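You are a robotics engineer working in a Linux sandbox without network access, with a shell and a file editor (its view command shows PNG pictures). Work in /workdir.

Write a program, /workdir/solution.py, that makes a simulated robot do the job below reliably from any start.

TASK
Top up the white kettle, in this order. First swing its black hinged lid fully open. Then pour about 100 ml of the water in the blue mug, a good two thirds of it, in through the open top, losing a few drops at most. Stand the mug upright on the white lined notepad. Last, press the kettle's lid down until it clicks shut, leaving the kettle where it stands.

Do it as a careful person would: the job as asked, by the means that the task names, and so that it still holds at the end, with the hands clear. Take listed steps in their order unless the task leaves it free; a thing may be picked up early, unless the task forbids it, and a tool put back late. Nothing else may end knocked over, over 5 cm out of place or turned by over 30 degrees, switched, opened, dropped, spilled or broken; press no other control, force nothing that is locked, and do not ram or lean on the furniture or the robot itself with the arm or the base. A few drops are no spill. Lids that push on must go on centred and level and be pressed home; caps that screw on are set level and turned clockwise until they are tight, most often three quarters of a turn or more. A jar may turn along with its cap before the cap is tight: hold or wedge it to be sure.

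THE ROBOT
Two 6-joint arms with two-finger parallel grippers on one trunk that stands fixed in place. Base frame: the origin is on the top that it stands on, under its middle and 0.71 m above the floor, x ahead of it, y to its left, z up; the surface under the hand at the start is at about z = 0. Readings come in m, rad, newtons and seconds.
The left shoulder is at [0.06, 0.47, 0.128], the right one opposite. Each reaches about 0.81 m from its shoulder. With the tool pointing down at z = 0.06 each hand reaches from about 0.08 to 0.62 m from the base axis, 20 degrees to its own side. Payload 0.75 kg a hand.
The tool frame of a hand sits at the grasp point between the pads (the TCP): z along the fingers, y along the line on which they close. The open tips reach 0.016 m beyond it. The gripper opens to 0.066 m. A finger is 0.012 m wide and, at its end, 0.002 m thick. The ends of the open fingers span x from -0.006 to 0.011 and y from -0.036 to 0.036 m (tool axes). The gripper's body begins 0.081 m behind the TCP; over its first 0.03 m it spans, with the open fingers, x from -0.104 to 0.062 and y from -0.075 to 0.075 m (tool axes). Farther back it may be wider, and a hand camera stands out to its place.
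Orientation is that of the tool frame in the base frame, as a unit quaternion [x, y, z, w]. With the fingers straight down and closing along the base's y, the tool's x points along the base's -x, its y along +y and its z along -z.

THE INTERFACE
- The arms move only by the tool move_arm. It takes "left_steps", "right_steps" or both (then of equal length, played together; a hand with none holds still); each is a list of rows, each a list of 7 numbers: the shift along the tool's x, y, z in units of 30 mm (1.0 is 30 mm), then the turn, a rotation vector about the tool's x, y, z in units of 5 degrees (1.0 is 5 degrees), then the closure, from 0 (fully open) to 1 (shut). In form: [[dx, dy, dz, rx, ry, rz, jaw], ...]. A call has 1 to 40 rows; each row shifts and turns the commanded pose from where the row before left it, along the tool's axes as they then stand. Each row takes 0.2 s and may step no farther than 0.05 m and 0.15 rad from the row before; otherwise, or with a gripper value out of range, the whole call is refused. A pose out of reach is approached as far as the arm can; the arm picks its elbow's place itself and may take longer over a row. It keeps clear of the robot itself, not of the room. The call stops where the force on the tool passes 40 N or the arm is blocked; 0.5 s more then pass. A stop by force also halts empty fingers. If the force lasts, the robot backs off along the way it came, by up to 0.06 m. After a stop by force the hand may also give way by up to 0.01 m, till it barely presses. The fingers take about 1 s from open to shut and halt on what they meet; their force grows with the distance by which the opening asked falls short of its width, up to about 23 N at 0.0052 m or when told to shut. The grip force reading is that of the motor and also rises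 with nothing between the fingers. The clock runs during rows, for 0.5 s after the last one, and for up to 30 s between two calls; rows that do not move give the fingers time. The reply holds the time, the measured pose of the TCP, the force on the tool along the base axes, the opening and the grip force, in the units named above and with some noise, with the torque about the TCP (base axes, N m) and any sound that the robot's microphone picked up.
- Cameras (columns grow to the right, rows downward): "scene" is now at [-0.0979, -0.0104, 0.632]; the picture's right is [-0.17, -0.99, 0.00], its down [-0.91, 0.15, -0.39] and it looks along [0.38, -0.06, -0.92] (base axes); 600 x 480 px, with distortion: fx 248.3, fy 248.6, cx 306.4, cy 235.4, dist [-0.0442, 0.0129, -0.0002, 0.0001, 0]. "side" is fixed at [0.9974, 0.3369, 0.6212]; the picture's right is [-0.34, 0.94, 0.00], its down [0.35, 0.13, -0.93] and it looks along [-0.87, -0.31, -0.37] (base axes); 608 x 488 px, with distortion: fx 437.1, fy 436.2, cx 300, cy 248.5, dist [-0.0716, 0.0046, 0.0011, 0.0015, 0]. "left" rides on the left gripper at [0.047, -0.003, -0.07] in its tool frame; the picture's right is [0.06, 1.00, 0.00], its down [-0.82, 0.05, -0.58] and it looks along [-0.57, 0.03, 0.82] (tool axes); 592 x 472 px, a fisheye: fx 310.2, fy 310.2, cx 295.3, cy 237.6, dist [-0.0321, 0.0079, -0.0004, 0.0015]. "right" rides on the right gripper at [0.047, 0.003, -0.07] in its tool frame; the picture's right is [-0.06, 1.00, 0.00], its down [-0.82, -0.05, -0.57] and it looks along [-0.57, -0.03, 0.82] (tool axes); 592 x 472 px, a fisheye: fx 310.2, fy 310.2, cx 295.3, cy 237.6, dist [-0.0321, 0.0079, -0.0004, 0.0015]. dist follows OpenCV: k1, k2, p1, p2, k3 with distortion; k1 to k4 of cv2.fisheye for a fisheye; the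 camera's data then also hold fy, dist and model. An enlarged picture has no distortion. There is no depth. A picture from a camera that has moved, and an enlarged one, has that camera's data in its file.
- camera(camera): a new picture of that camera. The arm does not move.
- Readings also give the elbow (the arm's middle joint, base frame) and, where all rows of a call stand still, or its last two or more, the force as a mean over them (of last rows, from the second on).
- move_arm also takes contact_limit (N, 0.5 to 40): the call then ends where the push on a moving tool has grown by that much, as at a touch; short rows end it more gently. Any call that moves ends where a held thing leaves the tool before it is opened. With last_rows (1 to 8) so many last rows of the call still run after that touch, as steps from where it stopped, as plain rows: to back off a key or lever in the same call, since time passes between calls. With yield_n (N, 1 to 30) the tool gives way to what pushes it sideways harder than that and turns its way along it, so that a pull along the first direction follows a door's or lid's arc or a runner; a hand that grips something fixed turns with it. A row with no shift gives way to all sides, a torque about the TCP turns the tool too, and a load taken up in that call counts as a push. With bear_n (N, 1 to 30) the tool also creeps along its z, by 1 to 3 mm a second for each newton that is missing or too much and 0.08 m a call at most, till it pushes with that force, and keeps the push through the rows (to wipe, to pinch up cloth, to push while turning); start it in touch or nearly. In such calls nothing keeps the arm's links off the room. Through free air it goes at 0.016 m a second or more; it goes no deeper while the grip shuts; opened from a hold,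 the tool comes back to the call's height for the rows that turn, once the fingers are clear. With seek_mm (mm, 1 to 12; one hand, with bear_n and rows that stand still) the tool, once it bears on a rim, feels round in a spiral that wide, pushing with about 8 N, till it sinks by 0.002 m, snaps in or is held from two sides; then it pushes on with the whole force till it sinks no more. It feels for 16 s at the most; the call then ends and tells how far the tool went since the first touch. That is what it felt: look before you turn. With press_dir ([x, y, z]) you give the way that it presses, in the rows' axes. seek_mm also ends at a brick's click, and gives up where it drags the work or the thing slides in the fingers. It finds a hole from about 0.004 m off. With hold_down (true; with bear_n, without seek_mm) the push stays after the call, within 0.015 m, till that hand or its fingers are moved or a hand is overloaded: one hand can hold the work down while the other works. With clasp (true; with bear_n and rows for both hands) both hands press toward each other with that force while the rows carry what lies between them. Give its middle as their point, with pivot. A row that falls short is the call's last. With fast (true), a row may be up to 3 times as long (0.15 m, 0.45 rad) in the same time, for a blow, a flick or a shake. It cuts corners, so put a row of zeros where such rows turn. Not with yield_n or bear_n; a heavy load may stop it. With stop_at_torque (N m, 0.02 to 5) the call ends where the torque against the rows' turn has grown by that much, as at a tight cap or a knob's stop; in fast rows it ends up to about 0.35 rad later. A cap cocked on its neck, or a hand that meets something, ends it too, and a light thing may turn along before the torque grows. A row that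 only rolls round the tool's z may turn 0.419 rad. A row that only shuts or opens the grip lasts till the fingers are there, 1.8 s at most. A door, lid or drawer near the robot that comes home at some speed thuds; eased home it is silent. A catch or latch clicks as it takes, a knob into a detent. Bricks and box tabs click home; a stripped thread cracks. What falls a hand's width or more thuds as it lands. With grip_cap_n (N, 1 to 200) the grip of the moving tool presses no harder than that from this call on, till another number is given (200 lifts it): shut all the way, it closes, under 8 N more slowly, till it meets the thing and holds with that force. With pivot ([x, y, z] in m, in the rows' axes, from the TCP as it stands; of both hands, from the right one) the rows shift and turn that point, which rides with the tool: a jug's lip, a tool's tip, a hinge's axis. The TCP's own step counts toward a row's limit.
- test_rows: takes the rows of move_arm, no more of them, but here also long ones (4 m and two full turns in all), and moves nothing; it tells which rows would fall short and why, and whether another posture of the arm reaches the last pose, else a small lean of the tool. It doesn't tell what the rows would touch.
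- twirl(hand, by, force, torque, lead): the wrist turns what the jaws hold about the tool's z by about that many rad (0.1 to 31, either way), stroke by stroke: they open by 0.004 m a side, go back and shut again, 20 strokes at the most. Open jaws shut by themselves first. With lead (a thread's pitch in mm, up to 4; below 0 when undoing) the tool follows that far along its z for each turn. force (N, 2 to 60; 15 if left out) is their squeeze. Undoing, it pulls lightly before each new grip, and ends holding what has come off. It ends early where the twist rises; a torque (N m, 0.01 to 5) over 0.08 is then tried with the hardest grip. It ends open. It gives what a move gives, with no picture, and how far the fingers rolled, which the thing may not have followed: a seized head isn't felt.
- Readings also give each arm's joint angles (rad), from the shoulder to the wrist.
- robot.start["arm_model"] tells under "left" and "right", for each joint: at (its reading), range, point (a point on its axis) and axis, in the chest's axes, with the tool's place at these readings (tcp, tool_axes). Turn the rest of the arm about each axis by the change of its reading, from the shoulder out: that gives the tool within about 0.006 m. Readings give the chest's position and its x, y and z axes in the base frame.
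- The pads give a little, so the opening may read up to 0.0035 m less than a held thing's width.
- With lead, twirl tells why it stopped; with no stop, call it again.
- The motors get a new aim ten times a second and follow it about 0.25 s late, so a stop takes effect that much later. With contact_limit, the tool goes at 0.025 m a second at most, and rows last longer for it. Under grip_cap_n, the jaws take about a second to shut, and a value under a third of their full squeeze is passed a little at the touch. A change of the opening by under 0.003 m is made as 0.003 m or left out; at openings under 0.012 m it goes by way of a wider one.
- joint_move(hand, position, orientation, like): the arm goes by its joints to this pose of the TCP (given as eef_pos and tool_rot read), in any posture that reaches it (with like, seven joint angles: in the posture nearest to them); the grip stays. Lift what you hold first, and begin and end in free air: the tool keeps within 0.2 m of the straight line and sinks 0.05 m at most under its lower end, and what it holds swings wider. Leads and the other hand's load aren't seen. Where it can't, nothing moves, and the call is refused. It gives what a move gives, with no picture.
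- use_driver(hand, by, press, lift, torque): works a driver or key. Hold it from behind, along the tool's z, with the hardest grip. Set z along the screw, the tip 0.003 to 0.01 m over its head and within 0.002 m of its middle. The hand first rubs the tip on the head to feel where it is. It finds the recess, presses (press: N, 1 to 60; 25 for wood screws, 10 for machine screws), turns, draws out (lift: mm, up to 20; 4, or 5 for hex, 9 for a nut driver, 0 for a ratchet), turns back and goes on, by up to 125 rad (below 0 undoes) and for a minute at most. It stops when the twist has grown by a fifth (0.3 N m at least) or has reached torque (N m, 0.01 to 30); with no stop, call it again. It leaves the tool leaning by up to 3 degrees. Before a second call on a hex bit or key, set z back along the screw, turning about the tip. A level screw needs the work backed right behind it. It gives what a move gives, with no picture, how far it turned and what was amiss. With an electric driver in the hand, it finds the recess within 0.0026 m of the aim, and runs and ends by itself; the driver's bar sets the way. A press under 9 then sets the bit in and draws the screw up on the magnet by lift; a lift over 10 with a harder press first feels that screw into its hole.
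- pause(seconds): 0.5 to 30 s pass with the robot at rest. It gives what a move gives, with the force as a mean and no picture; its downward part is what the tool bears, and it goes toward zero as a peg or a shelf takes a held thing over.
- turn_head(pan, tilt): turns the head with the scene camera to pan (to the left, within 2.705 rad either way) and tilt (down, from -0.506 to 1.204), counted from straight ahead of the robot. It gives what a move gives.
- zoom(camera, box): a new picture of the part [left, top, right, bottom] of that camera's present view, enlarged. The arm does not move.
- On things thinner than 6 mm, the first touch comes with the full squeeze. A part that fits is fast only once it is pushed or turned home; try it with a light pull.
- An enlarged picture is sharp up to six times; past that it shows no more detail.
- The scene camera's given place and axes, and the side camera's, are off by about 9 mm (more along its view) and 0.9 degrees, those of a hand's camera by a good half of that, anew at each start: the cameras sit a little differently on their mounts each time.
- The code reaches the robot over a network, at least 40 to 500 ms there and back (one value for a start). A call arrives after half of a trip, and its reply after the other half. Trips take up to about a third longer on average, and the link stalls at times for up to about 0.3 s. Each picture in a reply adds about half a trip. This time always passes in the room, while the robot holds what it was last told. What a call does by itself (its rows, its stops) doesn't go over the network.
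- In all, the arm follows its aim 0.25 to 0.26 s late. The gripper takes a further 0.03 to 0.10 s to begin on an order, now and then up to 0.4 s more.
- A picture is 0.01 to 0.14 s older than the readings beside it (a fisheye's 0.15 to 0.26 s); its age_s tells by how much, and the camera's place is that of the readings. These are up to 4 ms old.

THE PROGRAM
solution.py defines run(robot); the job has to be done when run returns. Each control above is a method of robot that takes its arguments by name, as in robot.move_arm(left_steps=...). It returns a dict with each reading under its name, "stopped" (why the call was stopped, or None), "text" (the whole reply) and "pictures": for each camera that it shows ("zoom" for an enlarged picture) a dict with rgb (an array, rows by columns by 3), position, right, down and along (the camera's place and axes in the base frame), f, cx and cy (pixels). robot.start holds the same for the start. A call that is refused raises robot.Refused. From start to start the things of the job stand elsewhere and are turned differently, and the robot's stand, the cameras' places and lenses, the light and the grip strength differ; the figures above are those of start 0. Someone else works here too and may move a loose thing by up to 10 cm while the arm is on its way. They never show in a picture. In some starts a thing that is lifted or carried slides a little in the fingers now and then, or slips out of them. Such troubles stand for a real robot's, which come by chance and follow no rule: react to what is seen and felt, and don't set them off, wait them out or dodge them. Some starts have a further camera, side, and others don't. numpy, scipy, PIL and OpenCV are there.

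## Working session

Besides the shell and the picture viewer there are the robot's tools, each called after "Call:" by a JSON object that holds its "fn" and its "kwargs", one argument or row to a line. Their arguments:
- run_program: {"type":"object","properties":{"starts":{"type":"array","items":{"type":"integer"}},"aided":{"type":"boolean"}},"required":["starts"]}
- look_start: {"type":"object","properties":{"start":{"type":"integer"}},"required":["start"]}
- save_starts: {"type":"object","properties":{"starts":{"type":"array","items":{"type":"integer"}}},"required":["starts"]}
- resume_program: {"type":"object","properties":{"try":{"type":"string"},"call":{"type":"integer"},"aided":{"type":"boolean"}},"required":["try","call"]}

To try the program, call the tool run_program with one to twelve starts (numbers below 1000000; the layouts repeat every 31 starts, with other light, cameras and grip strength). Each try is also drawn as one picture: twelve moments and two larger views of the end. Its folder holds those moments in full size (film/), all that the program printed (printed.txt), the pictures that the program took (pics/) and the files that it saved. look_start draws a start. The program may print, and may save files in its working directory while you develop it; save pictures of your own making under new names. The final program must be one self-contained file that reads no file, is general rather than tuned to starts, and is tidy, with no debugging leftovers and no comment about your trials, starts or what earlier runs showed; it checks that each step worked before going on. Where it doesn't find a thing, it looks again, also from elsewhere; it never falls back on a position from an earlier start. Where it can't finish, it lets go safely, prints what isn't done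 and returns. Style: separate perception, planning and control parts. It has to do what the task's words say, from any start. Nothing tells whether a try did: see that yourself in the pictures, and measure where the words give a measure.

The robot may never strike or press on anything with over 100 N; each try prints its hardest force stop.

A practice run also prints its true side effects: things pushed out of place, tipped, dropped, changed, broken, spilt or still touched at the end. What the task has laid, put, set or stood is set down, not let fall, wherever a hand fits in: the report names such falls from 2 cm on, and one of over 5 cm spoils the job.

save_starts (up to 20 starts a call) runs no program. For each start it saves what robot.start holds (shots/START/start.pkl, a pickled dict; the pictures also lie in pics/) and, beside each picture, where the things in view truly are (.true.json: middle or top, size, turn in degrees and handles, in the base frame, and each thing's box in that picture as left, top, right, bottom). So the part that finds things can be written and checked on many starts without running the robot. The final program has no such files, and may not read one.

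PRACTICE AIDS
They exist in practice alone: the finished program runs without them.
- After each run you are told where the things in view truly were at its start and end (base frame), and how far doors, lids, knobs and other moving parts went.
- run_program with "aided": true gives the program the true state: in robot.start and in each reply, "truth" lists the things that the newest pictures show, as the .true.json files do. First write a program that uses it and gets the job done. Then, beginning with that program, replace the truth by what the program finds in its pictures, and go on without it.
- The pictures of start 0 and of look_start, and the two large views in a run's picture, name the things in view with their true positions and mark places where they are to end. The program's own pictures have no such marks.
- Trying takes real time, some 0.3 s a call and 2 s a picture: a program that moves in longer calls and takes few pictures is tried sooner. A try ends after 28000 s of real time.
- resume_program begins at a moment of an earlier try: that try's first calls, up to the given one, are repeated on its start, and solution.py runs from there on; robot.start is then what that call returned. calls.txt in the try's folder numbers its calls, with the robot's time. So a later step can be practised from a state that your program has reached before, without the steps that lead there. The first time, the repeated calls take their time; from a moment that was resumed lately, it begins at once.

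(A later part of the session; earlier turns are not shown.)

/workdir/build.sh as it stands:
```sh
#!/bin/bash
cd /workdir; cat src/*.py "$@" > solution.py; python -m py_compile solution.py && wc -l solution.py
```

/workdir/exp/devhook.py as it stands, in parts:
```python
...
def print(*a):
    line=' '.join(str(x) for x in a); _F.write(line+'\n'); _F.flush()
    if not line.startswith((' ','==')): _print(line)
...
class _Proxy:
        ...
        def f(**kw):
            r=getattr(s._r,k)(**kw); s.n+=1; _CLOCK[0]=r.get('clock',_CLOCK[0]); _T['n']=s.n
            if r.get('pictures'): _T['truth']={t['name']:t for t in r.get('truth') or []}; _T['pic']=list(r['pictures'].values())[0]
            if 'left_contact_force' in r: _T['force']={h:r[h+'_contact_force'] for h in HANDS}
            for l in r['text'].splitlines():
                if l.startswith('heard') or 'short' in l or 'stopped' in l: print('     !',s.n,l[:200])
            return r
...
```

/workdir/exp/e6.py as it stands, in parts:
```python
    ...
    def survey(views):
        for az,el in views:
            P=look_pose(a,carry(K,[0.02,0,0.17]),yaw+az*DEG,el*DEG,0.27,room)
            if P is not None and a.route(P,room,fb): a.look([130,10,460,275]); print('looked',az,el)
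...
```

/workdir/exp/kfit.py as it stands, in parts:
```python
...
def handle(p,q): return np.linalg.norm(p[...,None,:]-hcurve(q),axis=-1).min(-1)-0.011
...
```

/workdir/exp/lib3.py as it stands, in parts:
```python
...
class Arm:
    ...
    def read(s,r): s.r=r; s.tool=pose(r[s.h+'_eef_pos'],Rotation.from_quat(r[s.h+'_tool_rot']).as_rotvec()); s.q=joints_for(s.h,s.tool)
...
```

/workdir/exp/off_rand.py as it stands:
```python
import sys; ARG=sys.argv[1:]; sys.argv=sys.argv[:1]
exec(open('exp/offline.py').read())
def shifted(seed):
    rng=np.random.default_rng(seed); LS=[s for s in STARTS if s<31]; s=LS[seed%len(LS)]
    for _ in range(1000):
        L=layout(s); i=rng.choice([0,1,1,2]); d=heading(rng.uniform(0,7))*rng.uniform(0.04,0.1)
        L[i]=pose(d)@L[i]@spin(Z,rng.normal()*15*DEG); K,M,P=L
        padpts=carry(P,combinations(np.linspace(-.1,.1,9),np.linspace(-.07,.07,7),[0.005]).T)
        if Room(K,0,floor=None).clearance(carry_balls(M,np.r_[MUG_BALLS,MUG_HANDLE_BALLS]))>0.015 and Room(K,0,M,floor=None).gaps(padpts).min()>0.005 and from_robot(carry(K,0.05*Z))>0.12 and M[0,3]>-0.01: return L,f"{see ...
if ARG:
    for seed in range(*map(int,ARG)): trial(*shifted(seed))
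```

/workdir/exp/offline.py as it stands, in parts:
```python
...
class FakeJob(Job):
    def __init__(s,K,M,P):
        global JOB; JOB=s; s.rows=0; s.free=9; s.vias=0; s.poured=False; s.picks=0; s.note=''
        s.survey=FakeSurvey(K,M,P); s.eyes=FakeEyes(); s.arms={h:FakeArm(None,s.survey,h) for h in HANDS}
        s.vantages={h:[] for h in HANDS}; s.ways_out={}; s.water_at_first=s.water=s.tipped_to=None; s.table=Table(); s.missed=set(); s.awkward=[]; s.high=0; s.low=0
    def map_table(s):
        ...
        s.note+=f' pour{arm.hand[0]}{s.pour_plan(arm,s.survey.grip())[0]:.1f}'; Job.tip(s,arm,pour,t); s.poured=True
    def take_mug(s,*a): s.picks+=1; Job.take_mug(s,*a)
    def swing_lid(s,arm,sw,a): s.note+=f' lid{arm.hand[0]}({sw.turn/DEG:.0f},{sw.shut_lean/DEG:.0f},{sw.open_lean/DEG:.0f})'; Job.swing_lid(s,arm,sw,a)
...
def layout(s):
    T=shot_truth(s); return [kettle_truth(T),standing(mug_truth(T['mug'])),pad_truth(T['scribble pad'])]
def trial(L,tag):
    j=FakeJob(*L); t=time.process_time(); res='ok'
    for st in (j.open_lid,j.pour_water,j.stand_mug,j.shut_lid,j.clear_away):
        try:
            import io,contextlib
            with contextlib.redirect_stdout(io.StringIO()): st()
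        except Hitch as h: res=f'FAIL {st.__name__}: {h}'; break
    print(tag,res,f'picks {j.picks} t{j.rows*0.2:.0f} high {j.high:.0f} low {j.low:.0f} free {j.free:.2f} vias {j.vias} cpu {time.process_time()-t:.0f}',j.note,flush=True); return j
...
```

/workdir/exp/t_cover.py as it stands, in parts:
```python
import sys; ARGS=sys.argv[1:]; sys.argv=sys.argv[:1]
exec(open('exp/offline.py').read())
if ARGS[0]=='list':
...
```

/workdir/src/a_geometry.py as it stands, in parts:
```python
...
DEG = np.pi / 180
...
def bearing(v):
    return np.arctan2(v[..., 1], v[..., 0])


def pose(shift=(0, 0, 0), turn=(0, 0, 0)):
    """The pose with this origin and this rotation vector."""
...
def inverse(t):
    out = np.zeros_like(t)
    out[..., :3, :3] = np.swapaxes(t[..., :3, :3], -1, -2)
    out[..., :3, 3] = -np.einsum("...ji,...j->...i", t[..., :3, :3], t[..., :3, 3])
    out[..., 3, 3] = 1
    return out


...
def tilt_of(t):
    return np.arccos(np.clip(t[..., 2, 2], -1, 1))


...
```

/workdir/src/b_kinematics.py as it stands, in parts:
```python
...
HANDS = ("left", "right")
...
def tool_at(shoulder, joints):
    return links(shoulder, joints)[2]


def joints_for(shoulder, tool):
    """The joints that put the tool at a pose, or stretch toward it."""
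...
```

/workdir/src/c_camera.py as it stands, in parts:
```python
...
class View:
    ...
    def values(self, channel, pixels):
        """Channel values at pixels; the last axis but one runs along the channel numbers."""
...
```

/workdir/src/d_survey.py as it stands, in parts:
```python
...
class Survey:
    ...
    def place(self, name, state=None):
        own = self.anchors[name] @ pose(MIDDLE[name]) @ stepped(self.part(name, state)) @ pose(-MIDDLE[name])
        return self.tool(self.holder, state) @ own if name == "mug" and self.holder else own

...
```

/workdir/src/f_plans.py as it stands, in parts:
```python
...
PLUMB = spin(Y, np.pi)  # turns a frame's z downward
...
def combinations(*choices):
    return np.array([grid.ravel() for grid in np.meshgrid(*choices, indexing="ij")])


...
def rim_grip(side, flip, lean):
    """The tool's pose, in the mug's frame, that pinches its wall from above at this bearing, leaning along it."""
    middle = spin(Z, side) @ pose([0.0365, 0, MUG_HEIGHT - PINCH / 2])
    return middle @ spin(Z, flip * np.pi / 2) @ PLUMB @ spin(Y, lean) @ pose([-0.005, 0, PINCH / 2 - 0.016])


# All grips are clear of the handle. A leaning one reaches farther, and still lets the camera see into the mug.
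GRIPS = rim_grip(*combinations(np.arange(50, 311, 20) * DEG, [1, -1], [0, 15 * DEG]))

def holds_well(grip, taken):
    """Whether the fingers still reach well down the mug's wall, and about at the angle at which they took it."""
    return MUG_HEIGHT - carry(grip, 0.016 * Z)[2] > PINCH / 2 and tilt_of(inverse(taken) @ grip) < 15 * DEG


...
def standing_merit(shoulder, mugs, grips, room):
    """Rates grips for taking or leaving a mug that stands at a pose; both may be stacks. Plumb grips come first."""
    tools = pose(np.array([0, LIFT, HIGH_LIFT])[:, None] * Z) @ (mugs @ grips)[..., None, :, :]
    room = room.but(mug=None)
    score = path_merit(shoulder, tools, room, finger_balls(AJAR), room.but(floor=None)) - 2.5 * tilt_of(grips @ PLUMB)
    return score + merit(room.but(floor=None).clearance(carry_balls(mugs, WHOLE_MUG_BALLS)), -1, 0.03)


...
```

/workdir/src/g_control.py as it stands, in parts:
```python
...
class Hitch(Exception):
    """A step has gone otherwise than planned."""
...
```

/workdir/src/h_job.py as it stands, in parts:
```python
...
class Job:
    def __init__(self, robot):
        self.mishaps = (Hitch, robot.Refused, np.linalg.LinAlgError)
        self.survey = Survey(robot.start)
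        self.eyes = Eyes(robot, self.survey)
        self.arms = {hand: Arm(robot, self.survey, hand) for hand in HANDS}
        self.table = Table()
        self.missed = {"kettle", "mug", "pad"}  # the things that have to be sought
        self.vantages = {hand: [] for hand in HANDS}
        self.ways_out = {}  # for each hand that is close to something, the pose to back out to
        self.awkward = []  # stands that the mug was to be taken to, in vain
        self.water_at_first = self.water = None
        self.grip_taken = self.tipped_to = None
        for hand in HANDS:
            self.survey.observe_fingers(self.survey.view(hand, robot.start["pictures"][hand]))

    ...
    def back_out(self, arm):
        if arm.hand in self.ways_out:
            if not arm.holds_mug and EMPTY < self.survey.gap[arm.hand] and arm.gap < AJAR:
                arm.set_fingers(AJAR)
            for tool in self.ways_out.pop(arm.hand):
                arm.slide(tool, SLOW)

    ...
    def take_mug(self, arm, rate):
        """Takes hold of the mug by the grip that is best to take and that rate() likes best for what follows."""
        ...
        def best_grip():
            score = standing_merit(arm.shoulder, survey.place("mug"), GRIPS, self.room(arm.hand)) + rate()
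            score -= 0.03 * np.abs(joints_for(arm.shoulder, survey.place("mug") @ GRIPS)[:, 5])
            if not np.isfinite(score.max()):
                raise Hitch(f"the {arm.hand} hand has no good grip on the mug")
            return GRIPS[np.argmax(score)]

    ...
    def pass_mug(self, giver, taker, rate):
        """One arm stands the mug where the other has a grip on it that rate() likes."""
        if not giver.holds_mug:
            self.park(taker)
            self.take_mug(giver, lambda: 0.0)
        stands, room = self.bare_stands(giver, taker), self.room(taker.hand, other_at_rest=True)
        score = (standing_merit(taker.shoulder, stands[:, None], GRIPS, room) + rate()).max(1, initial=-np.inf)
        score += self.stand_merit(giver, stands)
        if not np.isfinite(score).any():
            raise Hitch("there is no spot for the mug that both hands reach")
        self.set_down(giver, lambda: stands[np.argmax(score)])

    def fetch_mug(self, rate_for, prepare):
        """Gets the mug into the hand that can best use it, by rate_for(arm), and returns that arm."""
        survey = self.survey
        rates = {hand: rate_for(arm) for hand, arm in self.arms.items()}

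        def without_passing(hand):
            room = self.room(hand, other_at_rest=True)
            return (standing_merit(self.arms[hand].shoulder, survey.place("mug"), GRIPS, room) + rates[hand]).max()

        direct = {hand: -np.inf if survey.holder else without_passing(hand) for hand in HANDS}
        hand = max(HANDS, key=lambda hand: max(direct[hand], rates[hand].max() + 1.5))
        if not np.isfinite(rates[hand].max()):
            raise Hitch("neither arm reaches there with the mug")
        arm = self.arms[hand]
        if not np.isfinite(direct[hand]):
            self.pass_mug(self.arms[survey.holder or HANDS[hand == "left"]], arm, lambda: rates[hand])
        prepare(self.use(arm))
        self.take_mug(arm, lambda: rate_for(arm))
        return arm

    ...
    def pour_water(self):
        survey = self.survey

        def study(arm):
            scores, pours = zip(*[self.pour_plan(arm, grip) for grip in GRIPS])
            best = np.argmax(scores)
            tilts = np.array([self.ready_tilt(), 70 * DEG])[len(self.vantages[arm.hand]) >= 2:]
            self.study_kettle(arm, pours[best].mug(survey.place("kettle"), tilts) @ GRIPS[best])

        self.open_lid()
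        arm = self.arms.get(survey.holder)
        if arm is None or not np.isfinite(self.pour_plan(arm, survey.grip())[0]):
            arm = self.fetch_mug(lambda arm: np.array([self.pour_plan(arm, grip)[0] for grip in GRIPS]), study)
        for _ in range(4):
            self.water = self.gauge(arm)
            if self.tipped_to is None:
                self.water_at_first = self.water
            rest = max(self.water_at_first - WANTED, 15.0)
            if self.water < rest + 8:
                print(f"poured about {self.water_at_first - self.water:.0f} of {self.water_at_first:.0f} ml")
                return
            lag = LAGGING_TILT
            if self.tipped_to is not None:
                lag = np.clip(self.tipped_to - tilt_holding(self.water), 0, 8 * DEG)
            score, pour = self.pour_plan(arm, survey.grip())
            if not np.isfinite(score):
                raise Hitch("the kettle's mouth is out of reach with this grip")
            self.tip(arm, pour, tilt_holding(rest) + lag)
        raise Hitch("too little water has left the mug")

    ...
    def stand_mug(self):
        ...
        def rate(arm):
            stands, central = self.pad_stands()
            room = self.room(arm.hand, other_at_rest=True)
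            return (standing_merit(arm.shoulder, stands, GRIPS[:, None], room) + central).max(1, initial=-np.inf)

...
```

```bash
cd /workdir && cat ed.py && python - <<'EOF'
import re
p='src/f_plans.py'; s=open(p).read()
old=s[s.index("# All grips are clear of the handle."):s.index("def holds_well")]
new='''# All grips are clear of the handle. A leaning one reaches farther, but holds the mug less steadily.
PLUMB_GRIPS, LEANING_GRIPS = (rim_grip(*combinations(np.arange(50, 311, 20) * DEG, [1, -1], [lean]))
                              for lean in (0, 15 * DEG))


'''
s=s.replace(old,new); open(p,'w').write(s)
p='src/h_job.py'; s=open(p).read()
s=s.replace('''        self.grip_taken = self.tipped_to = None
''','''        self.grips = PLUMB_GRIPS  # those to choose from
        self.grip_taken = self.tipped_to = None
''')
s=s.replace('''            score = standing_merit(arm.shoulder, survey.place("mug"), GRIPS, self.room(arm.hand)) + rate()
            score -= 0.03 * np.abs(joints_for(arm.shoulder, survey.place("mug") @ GRIPS)[:, 5])
''','''            score = standing_merit(arm.shoulder, survey.place("mug"), self.grips, self.room(arm.hand)) + rate()
            score -= 0.03 * np.abs(joints_for(arm.shoulder, survey.place("mug") @ self.grips)[:, 5])
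''')
s=s.replace("            return GRIPS[np.argmax(score)]","            return self.grips[np.argmax(score)]")
s=s.replace('''standing_merit(taker.shoulder, stands[:, None], GRIPS, room) + rate()).max(1, initial=-np.inf)''','''standing_merit(taker.shoulder, stands[:, None], self.grips, room) + rate()).max(1, initial=-np.inf)''')
old=s[s.index('''        rates = {hand: rate_for(arm) for hand, arm in self.arms.items()}'''):s.index('''        arm = self.arms[hand]
        if not np.isfinite(direct[hand]):''')]
new='''        for self.grips in (PLUMB_GRIPS, np.r_[PLUMB_GRIPS, LEANING_GRIPS]):
            rates = {hand: rate_for(arm) for hand, arm in self.arms.items()}
            if np.isfinite(list(rates.values())).any():
                break
        else:
            raise Hitch("neither arm reaches there with the mug")

        def without_passing(hand):
            shoulder, room = self.arms[hand].shoulder, self.room(hand, other_at_rest=True)
            return (standing_merit(shoulder, survey.place("mug"), self.grips, room) + rates[hand]).max()

        direct = {hand: -np.inf if survey.holder else without_passing(hand) for hand in HANDS}
        hand = max(HANDS, key=lambda hand: max(direct[hand], rates[hand].max() + 1.5))
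'''
s=s.replace(old,new)
s=s.replace("for grip in GRIPS])\n            best","for grip in self.grips])\n            best")
s=s.replace("tilts) @ GRIPS[best])","tilts) @ self.grips[best])")
s=s.replace("[0] for grip in GRIPS]), study)","[0] for grip in self.grips]), study)")
s=s.replace("stands, GRIPS[:, None], room)","stands, self.grips[:, None], room)")
open(p,'w').write(s)
p='exp/offline.py'; s=open(p).read()
s=s.replace("s.awkward=[];","s.awkward=[]; s.grips=PLUMB_GRIPS;")
s=s.replace("def take_mug(s,*a): s.picks+=1; Job.take_mug(s,*a)","def take_mug(s,*a): s.picks+=1; Job.take_mug(s,*a); s.note+=' LEAN'*bool(tilt_of(s.grip_taken@PLUMB)>0.1)")
open(p,'w').write(s)
EOF
grep -n "GRIPS" src/*.py; awk 'length>120{print FILENAME": "FNR": "length}' src/*.py; ./build.sh; cat load.py; nproc; (python exp/offline.py 0 > /tmp/o0.txt 2>&1 & python exp/offline.py 1 > /tmp/o1.txt 2>&1; wait); cat /tmp/o0.txt /tmp/o1.txt | sort -n
```

```text
import re
def sub(path,old,new):
    s=open(path).read(); assert s.count(old)==1,(path,old,s.count(old)); open(path,'w').write(s.replace(old,new))
def swap(path,name,new):
    """replace def name (top-level or method) by new text"""
    s=open(path).read(); m=re.search(r'^( *)(def|class) '+name+r'\b.*?\n(?=\n*(?:\Z|(?!\1 )[^\n]))',s,re.S|re.M); assert m,(path,name)
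    open(path,'w').write(s[:m.start()]+new.strip('\n')+'\n'+s[m.end():])
src/f_plans.py:95:PLUMB_GRIPS, LEANING_GRIPS = (rim_grip(*combinations(np.arange(50, 311, 20) * DEG, [1, -1], [lean]))
src/h_job.py:26:        self.grips = PLUMB_GRIPS  # those to choose from
src/h_job.py:371:        for self.grips in (PLUMB_GRIPS, np.r_[PLUMB_GRIPS, LEANING_GRIPS]):
1969 solution.py
import glob as _g
for _f in sorted(_g.glob('/workdir/src/*.py'))+['/workdir/dev.py']: exec(compile(open(_f).read(),_f,'exec'))
2
0 ok picks 1 t109 high 16 low 8 free 0.29 vias 2 cpu 8  lidl(330,20,20) pourr3.4 lidl(330,20,20)
1 ok picks 3 t183 high 26 low 30 free 0.17 vias 4 cpu 12  lidr(30,40,20) pourl3.4 lidr(165,-30,20)
2 ok picks 3 t199 high 31 low 33 free 0.03 vias 5 cpu 11  lidr(180,-40,-10) pourl3.1 lidr(180,-40,-10)
4 ok picks 1 t116 high 22 low 11 free 0.14 vias 2 cpu 8  lidr(315,20,20) pourr3.5 lidr(315,20,20)
5 ok picks 3 t197 high 26 low 37 free 0.06 vias 4 cpu 9  lidl(150,-30,-30) pourl3.0 lidl(150,-30,-30)
6 ok picks 1 t119 high 14 low 16 free 0.10 vias 1 cpu 4  lidl(255,-40,-40) pourr2.6 lidl(255,-40,-40)
7 ok picks 1 t129 high 16 low 19 free 0.30 vias 2 cpu 7  lidl(210,-30,-30) pourr3.2 lidl(210,-30,-30)
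9 ok picks 3 t179 high 19 low 28 free 0.11 vias 3 cpu 6  lidr(150,-50,-30) pourl2.9 lidr(150,-50,-30)
10 ok picks 1 t118 high 26 low 8 free 0.10 vias 4 cpu 9  lidr(180,0,0) pourr3.5 lidr(180,0,0)
11 ok picks 1 t115 high 16 low 14 free 0.28 vias 2 cpu 7  lidl(330,30,20) pourr3.4 lidl(330,30,20)
12 ok picks 1 t124 high 24 low 10 free 0.25 vias 4 cpu 6  lidl(75,30,30) pourr3.4 lidl(75,30,30)
13 ok picks 1 t109 high 18 low 16 free 0.19 vias 3 cpu 6  lidr(285,40,40) pourr3.1 lidr(285,40,40)
14 ok picks 3 t192 high 27 low 30 free 0.11 vias 4 cpu 10  lidl(315,20,20) pourl3.4 lidl(315,20,20)
15 ok picks 2 t141 high 15 low 21 free 0.16 vias 1 cpu 9  lidr(90,-50,-60) pourl3.4 lidr(90,-50,-60)
16 ok picks 3 t193 high 31 low 32 free 0.07 vias 6 cpu 9  lidl(45,-50,-50) pourl3.4 lidl(45,-50,-50)
17 ok picks 1 t124 high 18 low 11 free 0.13 vias 3 cpu 4  lidl(135,40,40) pourr2.6 lidl(135,40,40)
18 ok picks 1 t118 high 16 low 14 free 0.20 vias 4 cpu 7  lidl(180,-40,-10) pourr3.2 lidl(180,-40,-10)
19 ok picks 3 t192 high 25 low 33 free 0.16 vias 5 cpu 8  lidl(75,-50,-50) pourl3.4 lidl(75,-50,-50)
20 ok picks 1 t121 high 16 low 14 free 0.15 vias 2 cpu 5  lidl(210,-30,-30) pourr3.2 lidl(210,-30,-30)
21 ok picks 3 t165 high 15 low 26 free 0.10 vias 2 cpu 9  lidl(285,-80,-90) pourl3.4 lidl(285,-80,-90)
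22 ok picks 1 t117 high 16 low 10 free 0.25 vias 2 cpu 9  lidl(30,20,20) pourr3.4 lidl(30,20,20)
23 ok picks 1 t101 high 20 low 8 free 0.12 vias 2 cpu 6  lidr(285,40,40) pourr3.0 lidr(285,40,40)
24 ok picks 1 t128 high 16 low 15 free 0.10 vias 2 cpu 5  lidl(180,-10,-10) pourr3.2 lidl(180,-10,-10)
25 ok picks 1 t126 high 17 low 12 free 0.30 vias 2 cpu 7  lidl(45,30,20) pourr3.4 lidl(45,30,20)
26 ok picks 3 t189 high 24 low 30 free 0.11 vias 2 cpu 9  lidl(75,-40,-40) pourl3.3 lidl(75,-40,-40)
27 ok picks 1 t118 high 24 low 11 free 0.09 vias 3 cpu 7  lidr(210,-20,-20) pourr3.2 lidr(210,-20,-20)
28 FAIL stand_mug: the left arm has no free route picks 2 t135 high 44 low 20 free 0.15 vias 4 cpu 9  lidl(210,20,20) pourl3.5
30 ok picks 1 t125 high 21 low 11 free 0.10 vias 4 cpu 7  lidl(150,-30,-30) pourr3.2 lidl(150,-30,-30)
```

```bash
cd /workdir && cat exp/t_route.py; cat > exp/t_28.py <<'EOF'
import sys; ARGS=sys.argv[1:]; sys.argv=sys.argv[:1]
exec(open('exp/offline.py').read())
import io,contextlib
def trial2(L,tag):
    j=FakeJob(*L); t=time.process_time(); res='ok'; hs=[]
    for st in (j.open_lid,j.pour_water,j.stand_mug,j.shut_lid,j.clear_away):
        for k in range(4):
            try:
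                with contextlib.redirect_stdout(io.StringIO()):
                    if k:
                        for a in j.arms.values(): j.back_out(a)
                    st()
                break
            except Hitch as h: hs.append(f'{st.__name__}: {h}')
        else: res='FAIL'; break
    print(tag,res,hs,f'picks {j.picks} t{j.rows*0.2:.0f} high {j.high:.0f} cpu {time.process_time()-t:.0f}',j.note,flush=True)
if ARGS[0]=='28':
    for k in range(14): trial2(layout(28),k)
if ARGS[0]=='far':
    D=np.r_[np.loadtxt('exp/routes/m0.txt'),np.loadtxt('exp/routes/m1.txt')]; B=D[np.isinf(np.maximum(D[:,5],D[:,7]))]; L=layout(0)
    for _,x,y,yaw,*_ in B[::2]:
        trial2([pose([x,y,0],yaw*DEG*Z),L[1],L[2]],(x,y,yaw))
EOF
(python exp/t_28.py 28 > /tmp/o0.txt 2>&1 & python exp/t_28.py far > /tmp/o1.txt 2>&1; wait); cat /tmp/o0.txt /tmp/o1.txt
```

```text
"""hand-over layouts with noise; saves the route problems that need the later rounds or fail"""
import sys; ARGS=sys.argv[1:]; sys.argv=sys.argv[:1]
exec(open('exp/off_rand.py').read())
_pr=plan_route; _po=postures_round; N=[0]; CNT=[0]
def postures_round(sh,a,b,count,grip):
    CNT[0]=count; return _po(sh,a,b,count,grip)
def plan_route(*a):
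    CNT[0]=0; r=_pr(*a); N[0]+=1
    if r is None or CNT[0]>600:
        room=a[3]; d=dict(vars(room)); d['table']=room.table and dict(vars(room.table))
        pickle.dump((a[:3],d,a[4:]),open(f'exp/routes/{SEED}_{N[0]}_{"fail" if r is None else CNT[0]}.pkl','wb'))
    return r
LS=[s for s in STARTS if s<31]
for SEED in range(*map(int,ARGS)):
    rng=np.random.default_rng(SEED); s=HO[SEED%len(HO)] if (HO:=[2,2,9,14,16,19,21,26,28,1,2]) else 0
    if s not in LS: continue
    L=[pose(np.r_[rng.normal(size=2)*0.012,0])@T@spin(Z,rng.normal()*6*DEG) for T in layout(s)]
    trial(L,f'{SEED} L{s}')
0 ok [] picks 3 t201 high 28 cpu 13  lidl(210,20,20) pourl3.5 lidl(210,20,20)
1 ok ['stand_mug: the left arm has no free route', 'stand_mug: the left arm has no free route', 'stand_mug: the left arm has no free route'] picks 3 t190 high 28 cpu 20  lidl(210,20,20) pourl3.5 lidl(210,20,20)
2 ok ['stand_mug: the left arm has no free route', 'stand_mug: the left arm has no free route', 'stand_mug: the left arm has no free route'] picks 3 t192 high 28 cpu 20  lidl(210,20,20) pourl3.5 lidl(210,20,20)
3 ok ['stand_mug: the left arm has no free route'] picks 3 t201 high 34 cpu 14  lidl(210,20,20) pourl3.5 lidl(210,20,20)
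4 ok [] picks 3 t197 high 31 cpu 14  lidl(210,20,20) pourl3.5 lidl(210,20,20)
5 ok ['stand_mug: the left arm has no free route'] picks 3 t209 high 45 cpu 16  lidl(210,20,20) pourl3.5 lidl(210,20,20)
6 ok [] picks 3 t194 high 33 cpu 12  lidl(210,20,20) pourl3.5 lidl(210,20,20)
7 ok [] picks 3 t193 high 32 cpu 12  lidl(210,20,20) pourl3.5 lidl(210,20,20)
8 FAIL ['stand_mug: the left arm has no free route', 'stand_mug: the left arm has no free route', 'stand_mug: the left arm has no free route', 'stand_mug: the left arm has no free route'] picks 2 t109 high 25 cpu 16  lidl(210,20,20) pourl3.5
9 ok [] picks 3 t195 high 28 cpu 12  lidl(210,20,20) pourl3.5 lidl(210,20,20)
10 ok [] picks 3 t195 high 31 cpu 14  lidl(210,20,20) pourl3.5 lidl(210,20,20)
11 ok [] picks 3 t202 high 35 cpu 14  lidl(210,20,20) pourl3.5 lidl(210,20,20)
12 ok ['stand_mug: the left arm has no free route', 'stand_mug: the left arm has no free route', 'stand_mug: the left arm has no free route'] picks 3 t196 high 34 cpu 22  lidl(210,20,20) pourl3.5 lidl(210,20,20)
13 ok [] picks 3 t224 high 58 cpu 12  lidl(210,20,20) pourl3.5 lidl(210,20,20)
(np.float64(0.444), np.float64(0.013), np.float64(171.0)) FAIL ['pour_water: neither arm reaches there with the mug', 'pour_water: neither arm reaches there with the mug', 'pour_water: neither arm reaches there with the mug', 'pour_water: neither arm reaches there with the mug'] picks 0 t24 high 0 cpu 5  lidl(150,-40,-30)
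(np.float64(0.43), np.float64(0.015), np.float64(64.0)) ok [] picks 1 t121 high 18 cpu 5  lidl(210,-40,-30) LEAN pourr2.8 lidl(210,-40,-30)
(np.float64(0.441), np.float64(0.013), np.float64(77.0)) ok [] picks 1 t119 high 18 cpu 5  lidl(210,-40,-30) LEAN pourr3.0 lidl(210,-40,-30)
(np.float64(0.421), np.float64(-0.019), np.float64(179.0)) ok [] picks 1 t119 high 24 cpu 6  lidr(210,-40,-30) LEAN pourr2.3 lidr(210,-40,-30)
(np.float64(0.415), np.float64(0.033), np.float64(140.0)) ok [] picks 1 t128 high 20 cpu 5  lidl(15,30,10) LEAN pourr2.6 lidl(15,30,10)
(np.float64(0.459), np.float64(0.069), np.float64(97.0)) ok [] picks 1 t123 high 18 cpu 5  lidl(210,-30,-30) LEAN pourr2.2 lidl(210,-30,-30)
(np.float64(0.448), np.float64(0.079), np.float64(163.0)) ok [] picks 3 t216 high 34 cpu 9  lidl(165,-30,-20) LEAN pourl1.9 lidl(165,-30,-20)
(np.float64(0.444), np.float64(-0.034), np.float64(167.0)) ok [] picks 1 t122 high 25 cpu 6  lidr(210,-40,-30) LEAN pourr2.7 lidr(210,-40,-30)
(np.float64(0.422), np.float64(0.102), np.float64(112.0)) ok [] picks 1 t127 high 18 cpu 5  lidl(180,-30,-10) LEAN pourr2.0 lidl(180,-30,-10)
(np.float64(0.444), np.float64(-0.04), np.float64(-88.0)) ok [] picks 3 t192 high 20 cpu 7  lidr(150,-40,-30) LEAN pourl2.8 lidr(150,-40,-30)
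(np.float64(0.453), np.float64(0.013), np.float64(-50.0)) ok [] picks 1 t120 high 19 cpu 5  lidr(105,-40,-40) LEAN pourr2.5 lidr(105,-40,-40)
(np.float64(0.399), np.float64(-0.03), np.float64(-149.0)) ok [] picks 3 t176 high 23 cpu 9  lidr(180,-30,-10) LEAN pourl2.7 lidr(180,-30,-10)
(np.float64(0.379), np.float64(-0.021), np.float64(-170.0)) ok [] picks 1 t124 high 22 cpu 7  lidr(210,-30,-30) LEAN pourr2.5 lidr(210,-30,-30)
```

```bash
cd /workdir && cat src/e_room.py src/b_kinematics.py src/g_control.py
```

```text
# =====================================================================================
# Planning: the room's obstacles, and routes between them
# =====================================================================================

CLUTTER_TOP = 0.075  # small things on the table are lower than this
LIFT = 0.04  # the mug is carried this high over bare table, since the less it can fall, the better
JOINT_WEIGHTS = np.array([1, 1, 1, 0.4, 0.4, 0.3])  # how much each joint's turn adds to a route's length
DICE = np.random.default_rng(0)


class Room:
    """What an arm has to keep clear of. A thing that is None is left out.

    Everything under the floor counts as taken, save where a map of the table shows it bare."""

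    def __init__(self, kettle=None, lid=None, mug=None, other=None, floor=CLUTTER_TOP, table=None):
        self.kettle, self.lid, self.mug, self.other, self.floor, self.table = kettle, lid, mug, other, floor, table

    def but(self, **changes):
        return Room(**{**vars(self), **changes})

    def gaps(self, p):
        """The signed distances of points from the nearest obstacle."""
        found = [from_robot(p), corner(0.68 - p[..., 0], p[..., 2] - 0.24)]
        if self.floor is not None and self.table is not None:
            found += [p[..., 2], corner(self.table.margin(p), p[..., 2] - self.floor)]
        elif self.floor is not None:
            found.append(p[..., 2] - self.floor)
        if self.kettle is not None:
            local = carry(inverse(self.kettle), p)
            found += [from_kettle_body(local), from_kettle_handle(local), from_kettle_switch(local)]
            if self.lid is not None:
                found.append(from_lid(carry(inverse(lid_at(self.lid)), local)))
        if self.mug is not None:
            found.append(from_mug(carry(inverse(self.mug), p)))
        if self.other is not None:
            found += [from_rod(p, a, b) - radius for a, b, radius in self.other]
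        return np.min(found, 0)

    def clearance(self, spheres):
        return (self.gaps(spheres[..., :3]) - spheres[..., 3]).min(-1)


def rods_of(shoulder, joints):
    """A coarse hull of an arm at rest."""
    upper, fore, tool = links(shoulder, joints)
    return [(fore[:3, 3], carry(tool, -HAND * Z), 0.05), (carry(tool, -0.14 * Z), carry(tool, -0.08 * Z), 0.125)]


def postures_round(shoulder, start, goal, count, grip):
    """Random postures at all distances from the straight way between two. With a grip, half hold the mug low."""
    tools = tool_at(shoulder, start + DICE.uniform(-0.2, 1.2, (count, 1)).clip(0, 1) * (goal - start))
    steps = DICE.uniform(0.1, 1, (count, 1)) * DICE.normal(size=(count, 6)) * [0.2, 0.2, 0.12, 0.3, 0.3, 0.5]
    tools = pose(tools[:, :3, 3] + steps[:, :3], steps[:, 3:]) @ pose(-tools[:, :3, 3]) @ tools
    if grip is not None:
        tools[::2] = standing(tools[::2] @ inverse(grip), LIFT + 0.002) @ grip
    return joints_for(shoulder, tools)


def exposure(mugs):
    """For how much of a way the mug is high in the air, in about the units of a route's length."""
    apart, turned = distance(mugs[..., :-1, :, :], mugs[..., 1:, :, :])
    high = np.clip((mugs[..., 1:, 2, 3] - LIFT - 0.01) / 0.04, 0, 1)
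    return (np.maximum(apart / 0.04, turned / 0.175) * high).sum(-1)


def cheapest_route(legs, costs, size):
    """The nodes from the first to the second along these legs, or none at all."""
    free = np.isfinite(costs)
    graph = csr_matrix((costs[free], tuple(legs[free].T)), shape=(size, size))
    onward = dijkstra(graph, directed=False, indices=1, return_predecessors=True)[1]
    route = [0]
    while onward[route[-1]] >= 0:
        route.append(onward[route[-1]])
    return np.array(route if route[-1] == 1 else [], int)


def plan_route(shoulder, start, goal, room, tool_balls, grip=None):
    """Joint waypoints from start to goal that keep well clear of the room, or None.

    Near its ends a route may be as tight as they are. A mug held by a grip stays low and nearly upright."""
    ends = np.array([start, goal])
    tight = room.clearance(arm_balls(shoulder, ends, tool_balls)) - 0.004
    least_freedom = min(0.0, freedom(ends).min() - 0.02)

    def mugs_at(joints):
        return tool_at(shoulder, joints) @ inverse(grip)

    def passable(joints, margin):
        away = np.linalg.norm(tool_at(shoulder, joints)[..., None, :3, 3] - tool_at(shoulder, ends)[:, :3, 3], axis=-1)
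        needed = np.minimum((tight + 0.2 * away).min(-1), margin)
        clear = room.clearance(arm_balls(shoulder, joints, tool_balls)) >= needed
        level = grip is None or tilt_of(mugs_at(joints)) <= max(30 * DEG, tilt_of(mugs_at(ends)).max() + 0.02)
        return clear & level & (freedom(joints) >= least_freedom)

    def cost(legs, steps, margin):
        joints = between(legs, steps)
        length = 0.05 + np.linalg.norm((legs[:, 1] - legs[:, 0]) * JOINT_WEIGHTS, axis=1)
        length += 0 if grip is None else exposure(mugs_at(joints))
        return np.where(passable(joints, margin).all(-1), length, np.inf)

    def route_among(nodes, margin):
        """Legs between near nodes are checked coarsely at first, and finely once a route would use them."""
        ranks = cdist(nodes * JOINT_WEIGHTS, nodes * JOINT_WEIGHTS).argsort(1).argsort(1)
        near = ranks <= np.where(np.arange(len(nodes)) < 2, len(nodes) // 2, 8)[:, None]
        legs = np.argwhere(np.triu(near | near.T, 1))
        costs = np.concatenate([cost(nodes[batch], 6, margin) for batch in np.array_split(legs, 1 + len(legs) // 300)])
        for _ in range(40):
            route = cheapest_route(legs, costs, len(nodes))
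            if not len(route):
                break
            cuts = route[np.transpose(np.triu_indices(len(route), 1))]
            shorter = cheapest_route(cuts, cost(nodes[cuts], 30, margin - 0.003), len(nodes))
            if len(shorter):
                return nodes[shorter]
            used = np.isin(legs, route).all(1)
            costs[used] = cost(nodes[legs[used]], 30, margin)
        return None

    if passable(between(ends, 40), 0.032).all() and (grip is None or exposure(mugs_at(between(ends, 40))) < 1):
        return ends
    for count, margin in ((600, 0.032), (2000, 0.028), (3000, 0.02)):
        nodes = postures_round(shoulder, start, goal, count, grip)
        route = route_among(np.r_[ends, nodes[passable(nodes, margin + 0.005)]], margin)
        if route is not None:
            return route
    return None


# =====================================================================================
# The arms' kinematics. Joints: waist, shoulder, elbow, forearm roll, wrist pitch, roll.
# =====================================================================================

HANDS = ("left", "right")
SHOULDER = {"left": np.array([0.06, 0.47, 0.128]), "right": np.array([0.06, -0.47, 0.128])}
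UPPER_ARM, FOREARM, HAND = np.array([0.06, 0.0, 0.3]), 0.3, 0.2
OPEN = 0.066  # the fingers' widest gap
LOWEST = np.array([-3.054, -1.815, 0.035, -3.054, -1.833, -3.054])
HIGHEST = np.array([3.054, 1.222, 3.107, 3.054, 2.199, 3.054])


def links(shoulder, joints):
    """The poses of the upper arm, the forearm and the tool."""
    q = np.moveaxis(np.asarray(joints, float), -1, 0)[..., None]
    upper = pose(shoulder, q[0] * Z) @ pose(turn=q[1] * Y)
    fore = upper @ pose(UPPER_ARM, q[2] * Y) @ pose(turn=q[3] * Z)
    return upper, fore, fore @ pose(FOREARM * Z, q[4] * Y) @ pose(HAND * Z, q[5] * Z)


def tool_at(shoulder, joints):
    return links(shoulder, joints)[2]


def joints_for(shoulder, tool):
    """The joints that put the tool at a pose, or stretch toward it."""
    wrist = carry(tool, -HAND * Z) - shoulder
    upper, lean = np.linalg.norm(UPPER_ARM), np.arctan2(UPPER_ARM[0], UPPER_ARM[2])
    elbow = np.arccos(np.clip(((wrist**2).sum(-1) - upper**2 - FOREARM**2) / (2 * upper * FOREARM), -1, 1))
    rise = np.arctan2(np.hypot(wrist[..., 0], wrist[..., 1]), wrist[..., 2])
    rise -= np.arctan2(FOREARM * np.sin(elbow), upper + FOREARM * np.cos(elbow))
    m = inverse(spin(Z, bearing(wrist)) @ spin(Y, rise + elbow)) @ tool
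    return np.stack([bearing(wrist), rise - lean, elbow + lean,
                     bearing(m[..., :3, 2]), tilt_of(m), np.arctan2(m[..., 2, 1], -m[..., 2, 0])], -1)


def joints_along(shoulder, tools):
    """The joints along paths of poses (the last stacking axis), with no jumps in the rolls."""
    return np.unwrap(joints_for(shoulder, tools), axis=-2)


def freedom(joints):
    """The angle left to the nearest joint limit, straight elbow or straight wrist."""
    limits = np.minimum(joints - LOWEST, HIGHEST - joints).min(-1)
    return np.minimum(limits, np.minimum(joints[..., 2] - 0.7, joints[..., 4] - 0.2))


# =====================================================================================
# Control: the arms and the cameras
# =====================================================================================

REST = np.array([0, -0.335, 1.587, 0, 1.9, 0])
# Each joint sags with the levers (m) of the hand and of the mug, and trails its aim by a friction that grows with them.
HAND_SAG, MUG_SAG = np.array([[0, 2.63, 1.5, 4.25, 1.22, 0], [0, 1.14, 0.41, 2.93, 2.11, 0]]) * DEG
FRICTION, LOAD_FRICTION = np.array([[0.13, 0.30, 0.31, 0.12, 0.09, 0.17], [0, 1.54, 0.28, 1.43, 1.19, 0]]) * DEG
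BRISK, CARRYING, SLOW, CREEPING = (0.03, 0.12), (0.016, 0.07), (0.01, 0.05), (0.004, 0.025)  # m and rad a row


class Hitch(Exception):
    """A step has gone otherwise than planned."""


class Lost(Hitch):
    """A thing has been sought from all sides, in vain."""


class Arm:
    """Moves one arm along paths of its true joint angles, making up for friction and sag."""

    def __init__(self, robot, survey, hand):
        self.robot, self.survey, self.hand = robot, survey, hand
        self.gap = OPEN
        self.take_over()

    shoulder = property(lambda self: self.survey.shoulder(self.hand))
    read = property(lambda self: self.survey.read[self.hand])
    joints = property(lambda self: self.survey.joints(self.hand))
    tool = property(lambda self: self.survey.tool(self.hand))
    holds_mug = property(lambda self: self.survey.holder == self.hand)

    def take_over(self):
        """Starts afresh from where the arm is; so does the robot after a stop."""
        self.aim = tool_at(SHOULDER[self.hand], self.read - self.slack(self.joints)[0])
        self.push, self.trim, self.arrivals = np.zeros(6), np.zeros(6), 0

    def tool_balls(self):
        return held_balls(self.survey.grip()) if self.holds_mug else finger_balls(self.gap)

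    def send(self, rows, **options):
        rows = np.c_[rows, np.full(len(rows), 1 - self.gap / OPEN)]
        for first in range(0, len(rows), 40):
            try:
                reply = self.robot.move_arm(**{self.hand + "_steps": rows[first:first + 40].tolist()}, **options)
            except self.robot.Refused:
                self.take_over()
                raise
            self.survey.take_readings(reply)
            if reply["stopped"]:
                self.take_over()
                raise Hitch(f"the {self.hand} arm was stopped: {reply['stopped']}")

    def slack(self, joints):
        """By how much each joint sags, and by how much it trails its aim, in these postures."""
        tools = tool_at(self.shoulder, joints[..., None, :] + 1e-4 * np.eye(7, 6))
        heights = carry(tools, [-0.12 * Z, 0.03 * Z])[..., 2]
        hand, mug = np.moveaxis(heights[..., 6:, :] - heights[..., :6, :], -1, 0) / 1e-4
        mug = mug * self.holds_mug
        return HAND_SAG * hand + MUG_SAG * mug, FRICTION + LOAD_FRICTION * np.abs(hand + 0.25 * mug)

    def leads(self, joints):
        """How far the aims must lead the joints along a path. The trim fades as a joint goes on or turns back."""
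        sag, friction = self.slack(joints)
        leads = []
        for change, band in zip(np.diff(joints, axis=0, prepend=joints[:1]), friction):
            push = np.clip(self.push + change / (0.1 * DEG), -1, 1)
            self.trim = self.trim * np.exp(-np.abs(change) / (15 * DEG) - 0.4 * np.abs(push - self.push))
            self.push = push
            leads.append(band * push + self.trim)
        return leads - sag

    def move(self, waypoints, pace, touching=False):
        """Goes through joint waypoints. In free air, it learns from what it misses by."""
        joints = between(np.r_[[self.joints], np.reshape(waypoints, (-1, 6))], 20)
        reads = joints - self.survey.part((self.hand, "joints"))
        aimed = reads + self.leads(joints)
        aims = paced(np.r_[[self.aim], tool_at(SHOULDER[self.hand], aimed)], pace)
        steps = inverse(aims[:-1]) @ aims[1:]
        self.aim = aims[-1]
        self.send(np.r_[np.c_[steps[:, :3, 3] / 0.03, turn_of(steps) / (5 * DEG)], np.zeros((1, 6))])
        miss = wrap(self.read - reads[-1])
        apart, turned = distance(self.tool, tool_at(self.shoulder, joints[-1]))
        if apart > 0.04 or turned > 0.2:
            raise Hitch(f"the {self.hand} arm did not get where it was sent")
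        if not touching:
            self.arrivals += 1
            share = max(1 / (self.arrivals + 1), 0.2)
            self.aim = tool_at(SHOULDER[self.hand], aimed[-1] + share * miss)
            self.trim = np.clip(self.trim - (1 - share) * miss * np.abs(self.push), -0.7 * DEG, 0.7 * DEG)

    def follow(self, tools, pace, touching=False):
        """Goes through tool poses that lie close together."""
        joints = np.unwrap(np.r_[[self.joints], joints_for(self.shoulder, np.reshape(tools, (-1, 4, 4)))], axis=0)[1:]
        if freedom(joints).min() < min(-0.15, freedom(self.joints)):
            raise Hitch(f"the way is out of the {self.hand} arm's reach")
        self.move(joints, pace, touching)

    def slide(self, tool, pace, touching=False):
        """Goes to a tool pose in a straight line."""
        self.follow(nudged(self.tool, np.linspace(0, 1, 7)[1:, None] * difference(self.tool, tool)), pace, touching)

    def settle(self, tool, within=0.002):
        for _ in range(4):
            apart, turned = distance(self.tool, tool)
            if apart < within and turned < 0.5 * DEG:
                return
            self.follow(tool, SLOW)

    def route(self, start, goal, room):
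        """Joint waypoints between two postures, round the obstacles."""
        grip = self.survey.grip() if self.holds_mug else None
        route = plan_route(self.shoulder, start, goal, room, self.tool_balls(), grip)
        if route is None:
            raise Hitch(f"the {self.hand} arm has no free route")
        return route[1:]

    def travel(self, joints, room):
        self.move(self.route(self.joints, joints, room), CARRYING if self.holds_mug else BRISK)

    def set_fingers(self, gap, force=200):
        """Opens or shuts the fingers, and returns the gap at which they stop."""
        self.gap = gap
        self.send(np.zeros((3, 6)), grip_cap_n=force)
        return self.survey.gap[self.hand]


def paced(poses, pace):
    """Poses a row apart along a dense path. Several paces hold for equal shares of its poses."""
    steps, paces = difference(poses[:-1], poses[1:]), np.reshape(pace, (-1, 2))
    paces = paces[np.arange(len(steps)) * len(paces) // len(steps)]
    marks = np.r_[0, np.cumsum((np.linalg.norm(steps.reshape(-1, 2, 3), axis=2) / paces).max(1) + 1e-9)]
    places = np.interp(np.linspace(0, marks[-1], int(marks[-1]) + 2), marks, np.arange(len(poses)))
    legs = np.minimum(places.astype(int), len(steps) - 1)
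    return np.array([nudged(poses[leg], (place - leg) * steps[leg]) for leg, place in zip(legs, places)])


class Eyes:
    """Takes pictures and wraps them for the survey."""

    def __init__(self, robot, survey):
        self.robot, self.survey = robot, survey
        self.lens = survey.view("scene", robot.start["pictures"]["scene"])

    def look(self, camera):
        view = self.survey.view(camera, self.robot.camera(camera=camera)["pictures"][camera])
        if camera == "scene":
            self.lens = view
        return view

    def aim_head(self, pan, tilt):
        self.robot.turn_head(pan=pan, tilt=tilt)
        return self.look("scene")

    def close_up(self, name):
        """An enlarged picture of a thing from the scene camera."""
        self.lens.pose = self.lens.camera(self.survey.state)
        middle = carry(self.survey.place(name), MIDDLE[name] * 0.8)
        half = self.lens.focal[0] * (0.1 if name == "mug" else 0.19) / np.linalg.norm(middle - self.lens.eye) + 15
        centre = np.clip(self.lens.project(middle), half, self.lens.size - 1 - half)
        reply = self.robot.zoom(camera="scene", box=np.r_[centre - half, centre + half].round(1).tolist())
        return self.survey.view("scene", reply["pictures"]["zoom"])
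```

```bash
cd /workdir && cat > exp/t_28b.py <<'EOF'
import sys; ARGS=sys.argv[1:]; sys.argv=sys.argv[:1]
exec(open('exp/offline.py').read())
import traceback
np.set_printoptions(precision=2,suppress=True,linewidth=160)
_pr=plan_route; N=[0]
def plan_route(*a):
    t=time.process_time(); r=_pr(*a)
    if len(a)>5 and a[5] is not None or r is None:
        sh=a[0]; who=[f.name for f in traceback.extract_stack()[-8:-1]]
        g=a[5]; m0,m1=tool_at(sh,np.array([a[1],a[2]]))@inverse(g)
        print('FAIL' if r is None else len(r),f'{time.process_time()-t:.1f}',who[-5:-1],a[1],a[2],m0[:3,3],m1[:3,3],flush=True)
    if r is None:
        N[0]+=1; room=a[3]; d=dict(vars(room)); d['table']=room.table and dict(vars(room.table))
        pickle.dump((a[:3],d,a[4:]),open(f'exp/routes/L28_{N[0]}_fail.pkl','wb'))
    return r
L=layout(28); print(*[f"{n} {T[0,3]:.3f} {T[1,3]:.3f} {bearing(T[:3,0])/DEG:5.0f} |" for n,T in zip('KMP',L)])
for k in range(5): trial(L,k)
EOF
python exp/t_28b.py
```

```text
K 0.239 0.085  -176 | M 0.131 -0.156     5 | P 0.416 -0.241   114 |
0 ok picks 3 t201 high 28 low 45 free 0.10 vias 3 cpu 14  lidl(210,20,20) pourl3.5 lidl(210,20,20)
1 FAIL stand_mug: the left arm has no free route picks 2 t110 high 23 low 19 free 0.14 vias 3 cpu 10  lidl(210,20,20) pourl3.5
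2 FAIL stand_mug: the left arm has no free route picks 2 t110 high 26 low 17 free 0.04 vias 4 cpu 11  lidl(210,20,20) pourl3.5
3 ok picks 3 t199 high 34 low 35 free 0.05 vias 4 cpu 12  lidl(210,20,20) pourl3.5 lidl(210,20,20)
4 FAIL stand_mug: the left arm has no free route picks 2 t113 high 25 low 21 free 0.07 vias 4 cpu 10  lidl(210,20,20) pourl3.5
```

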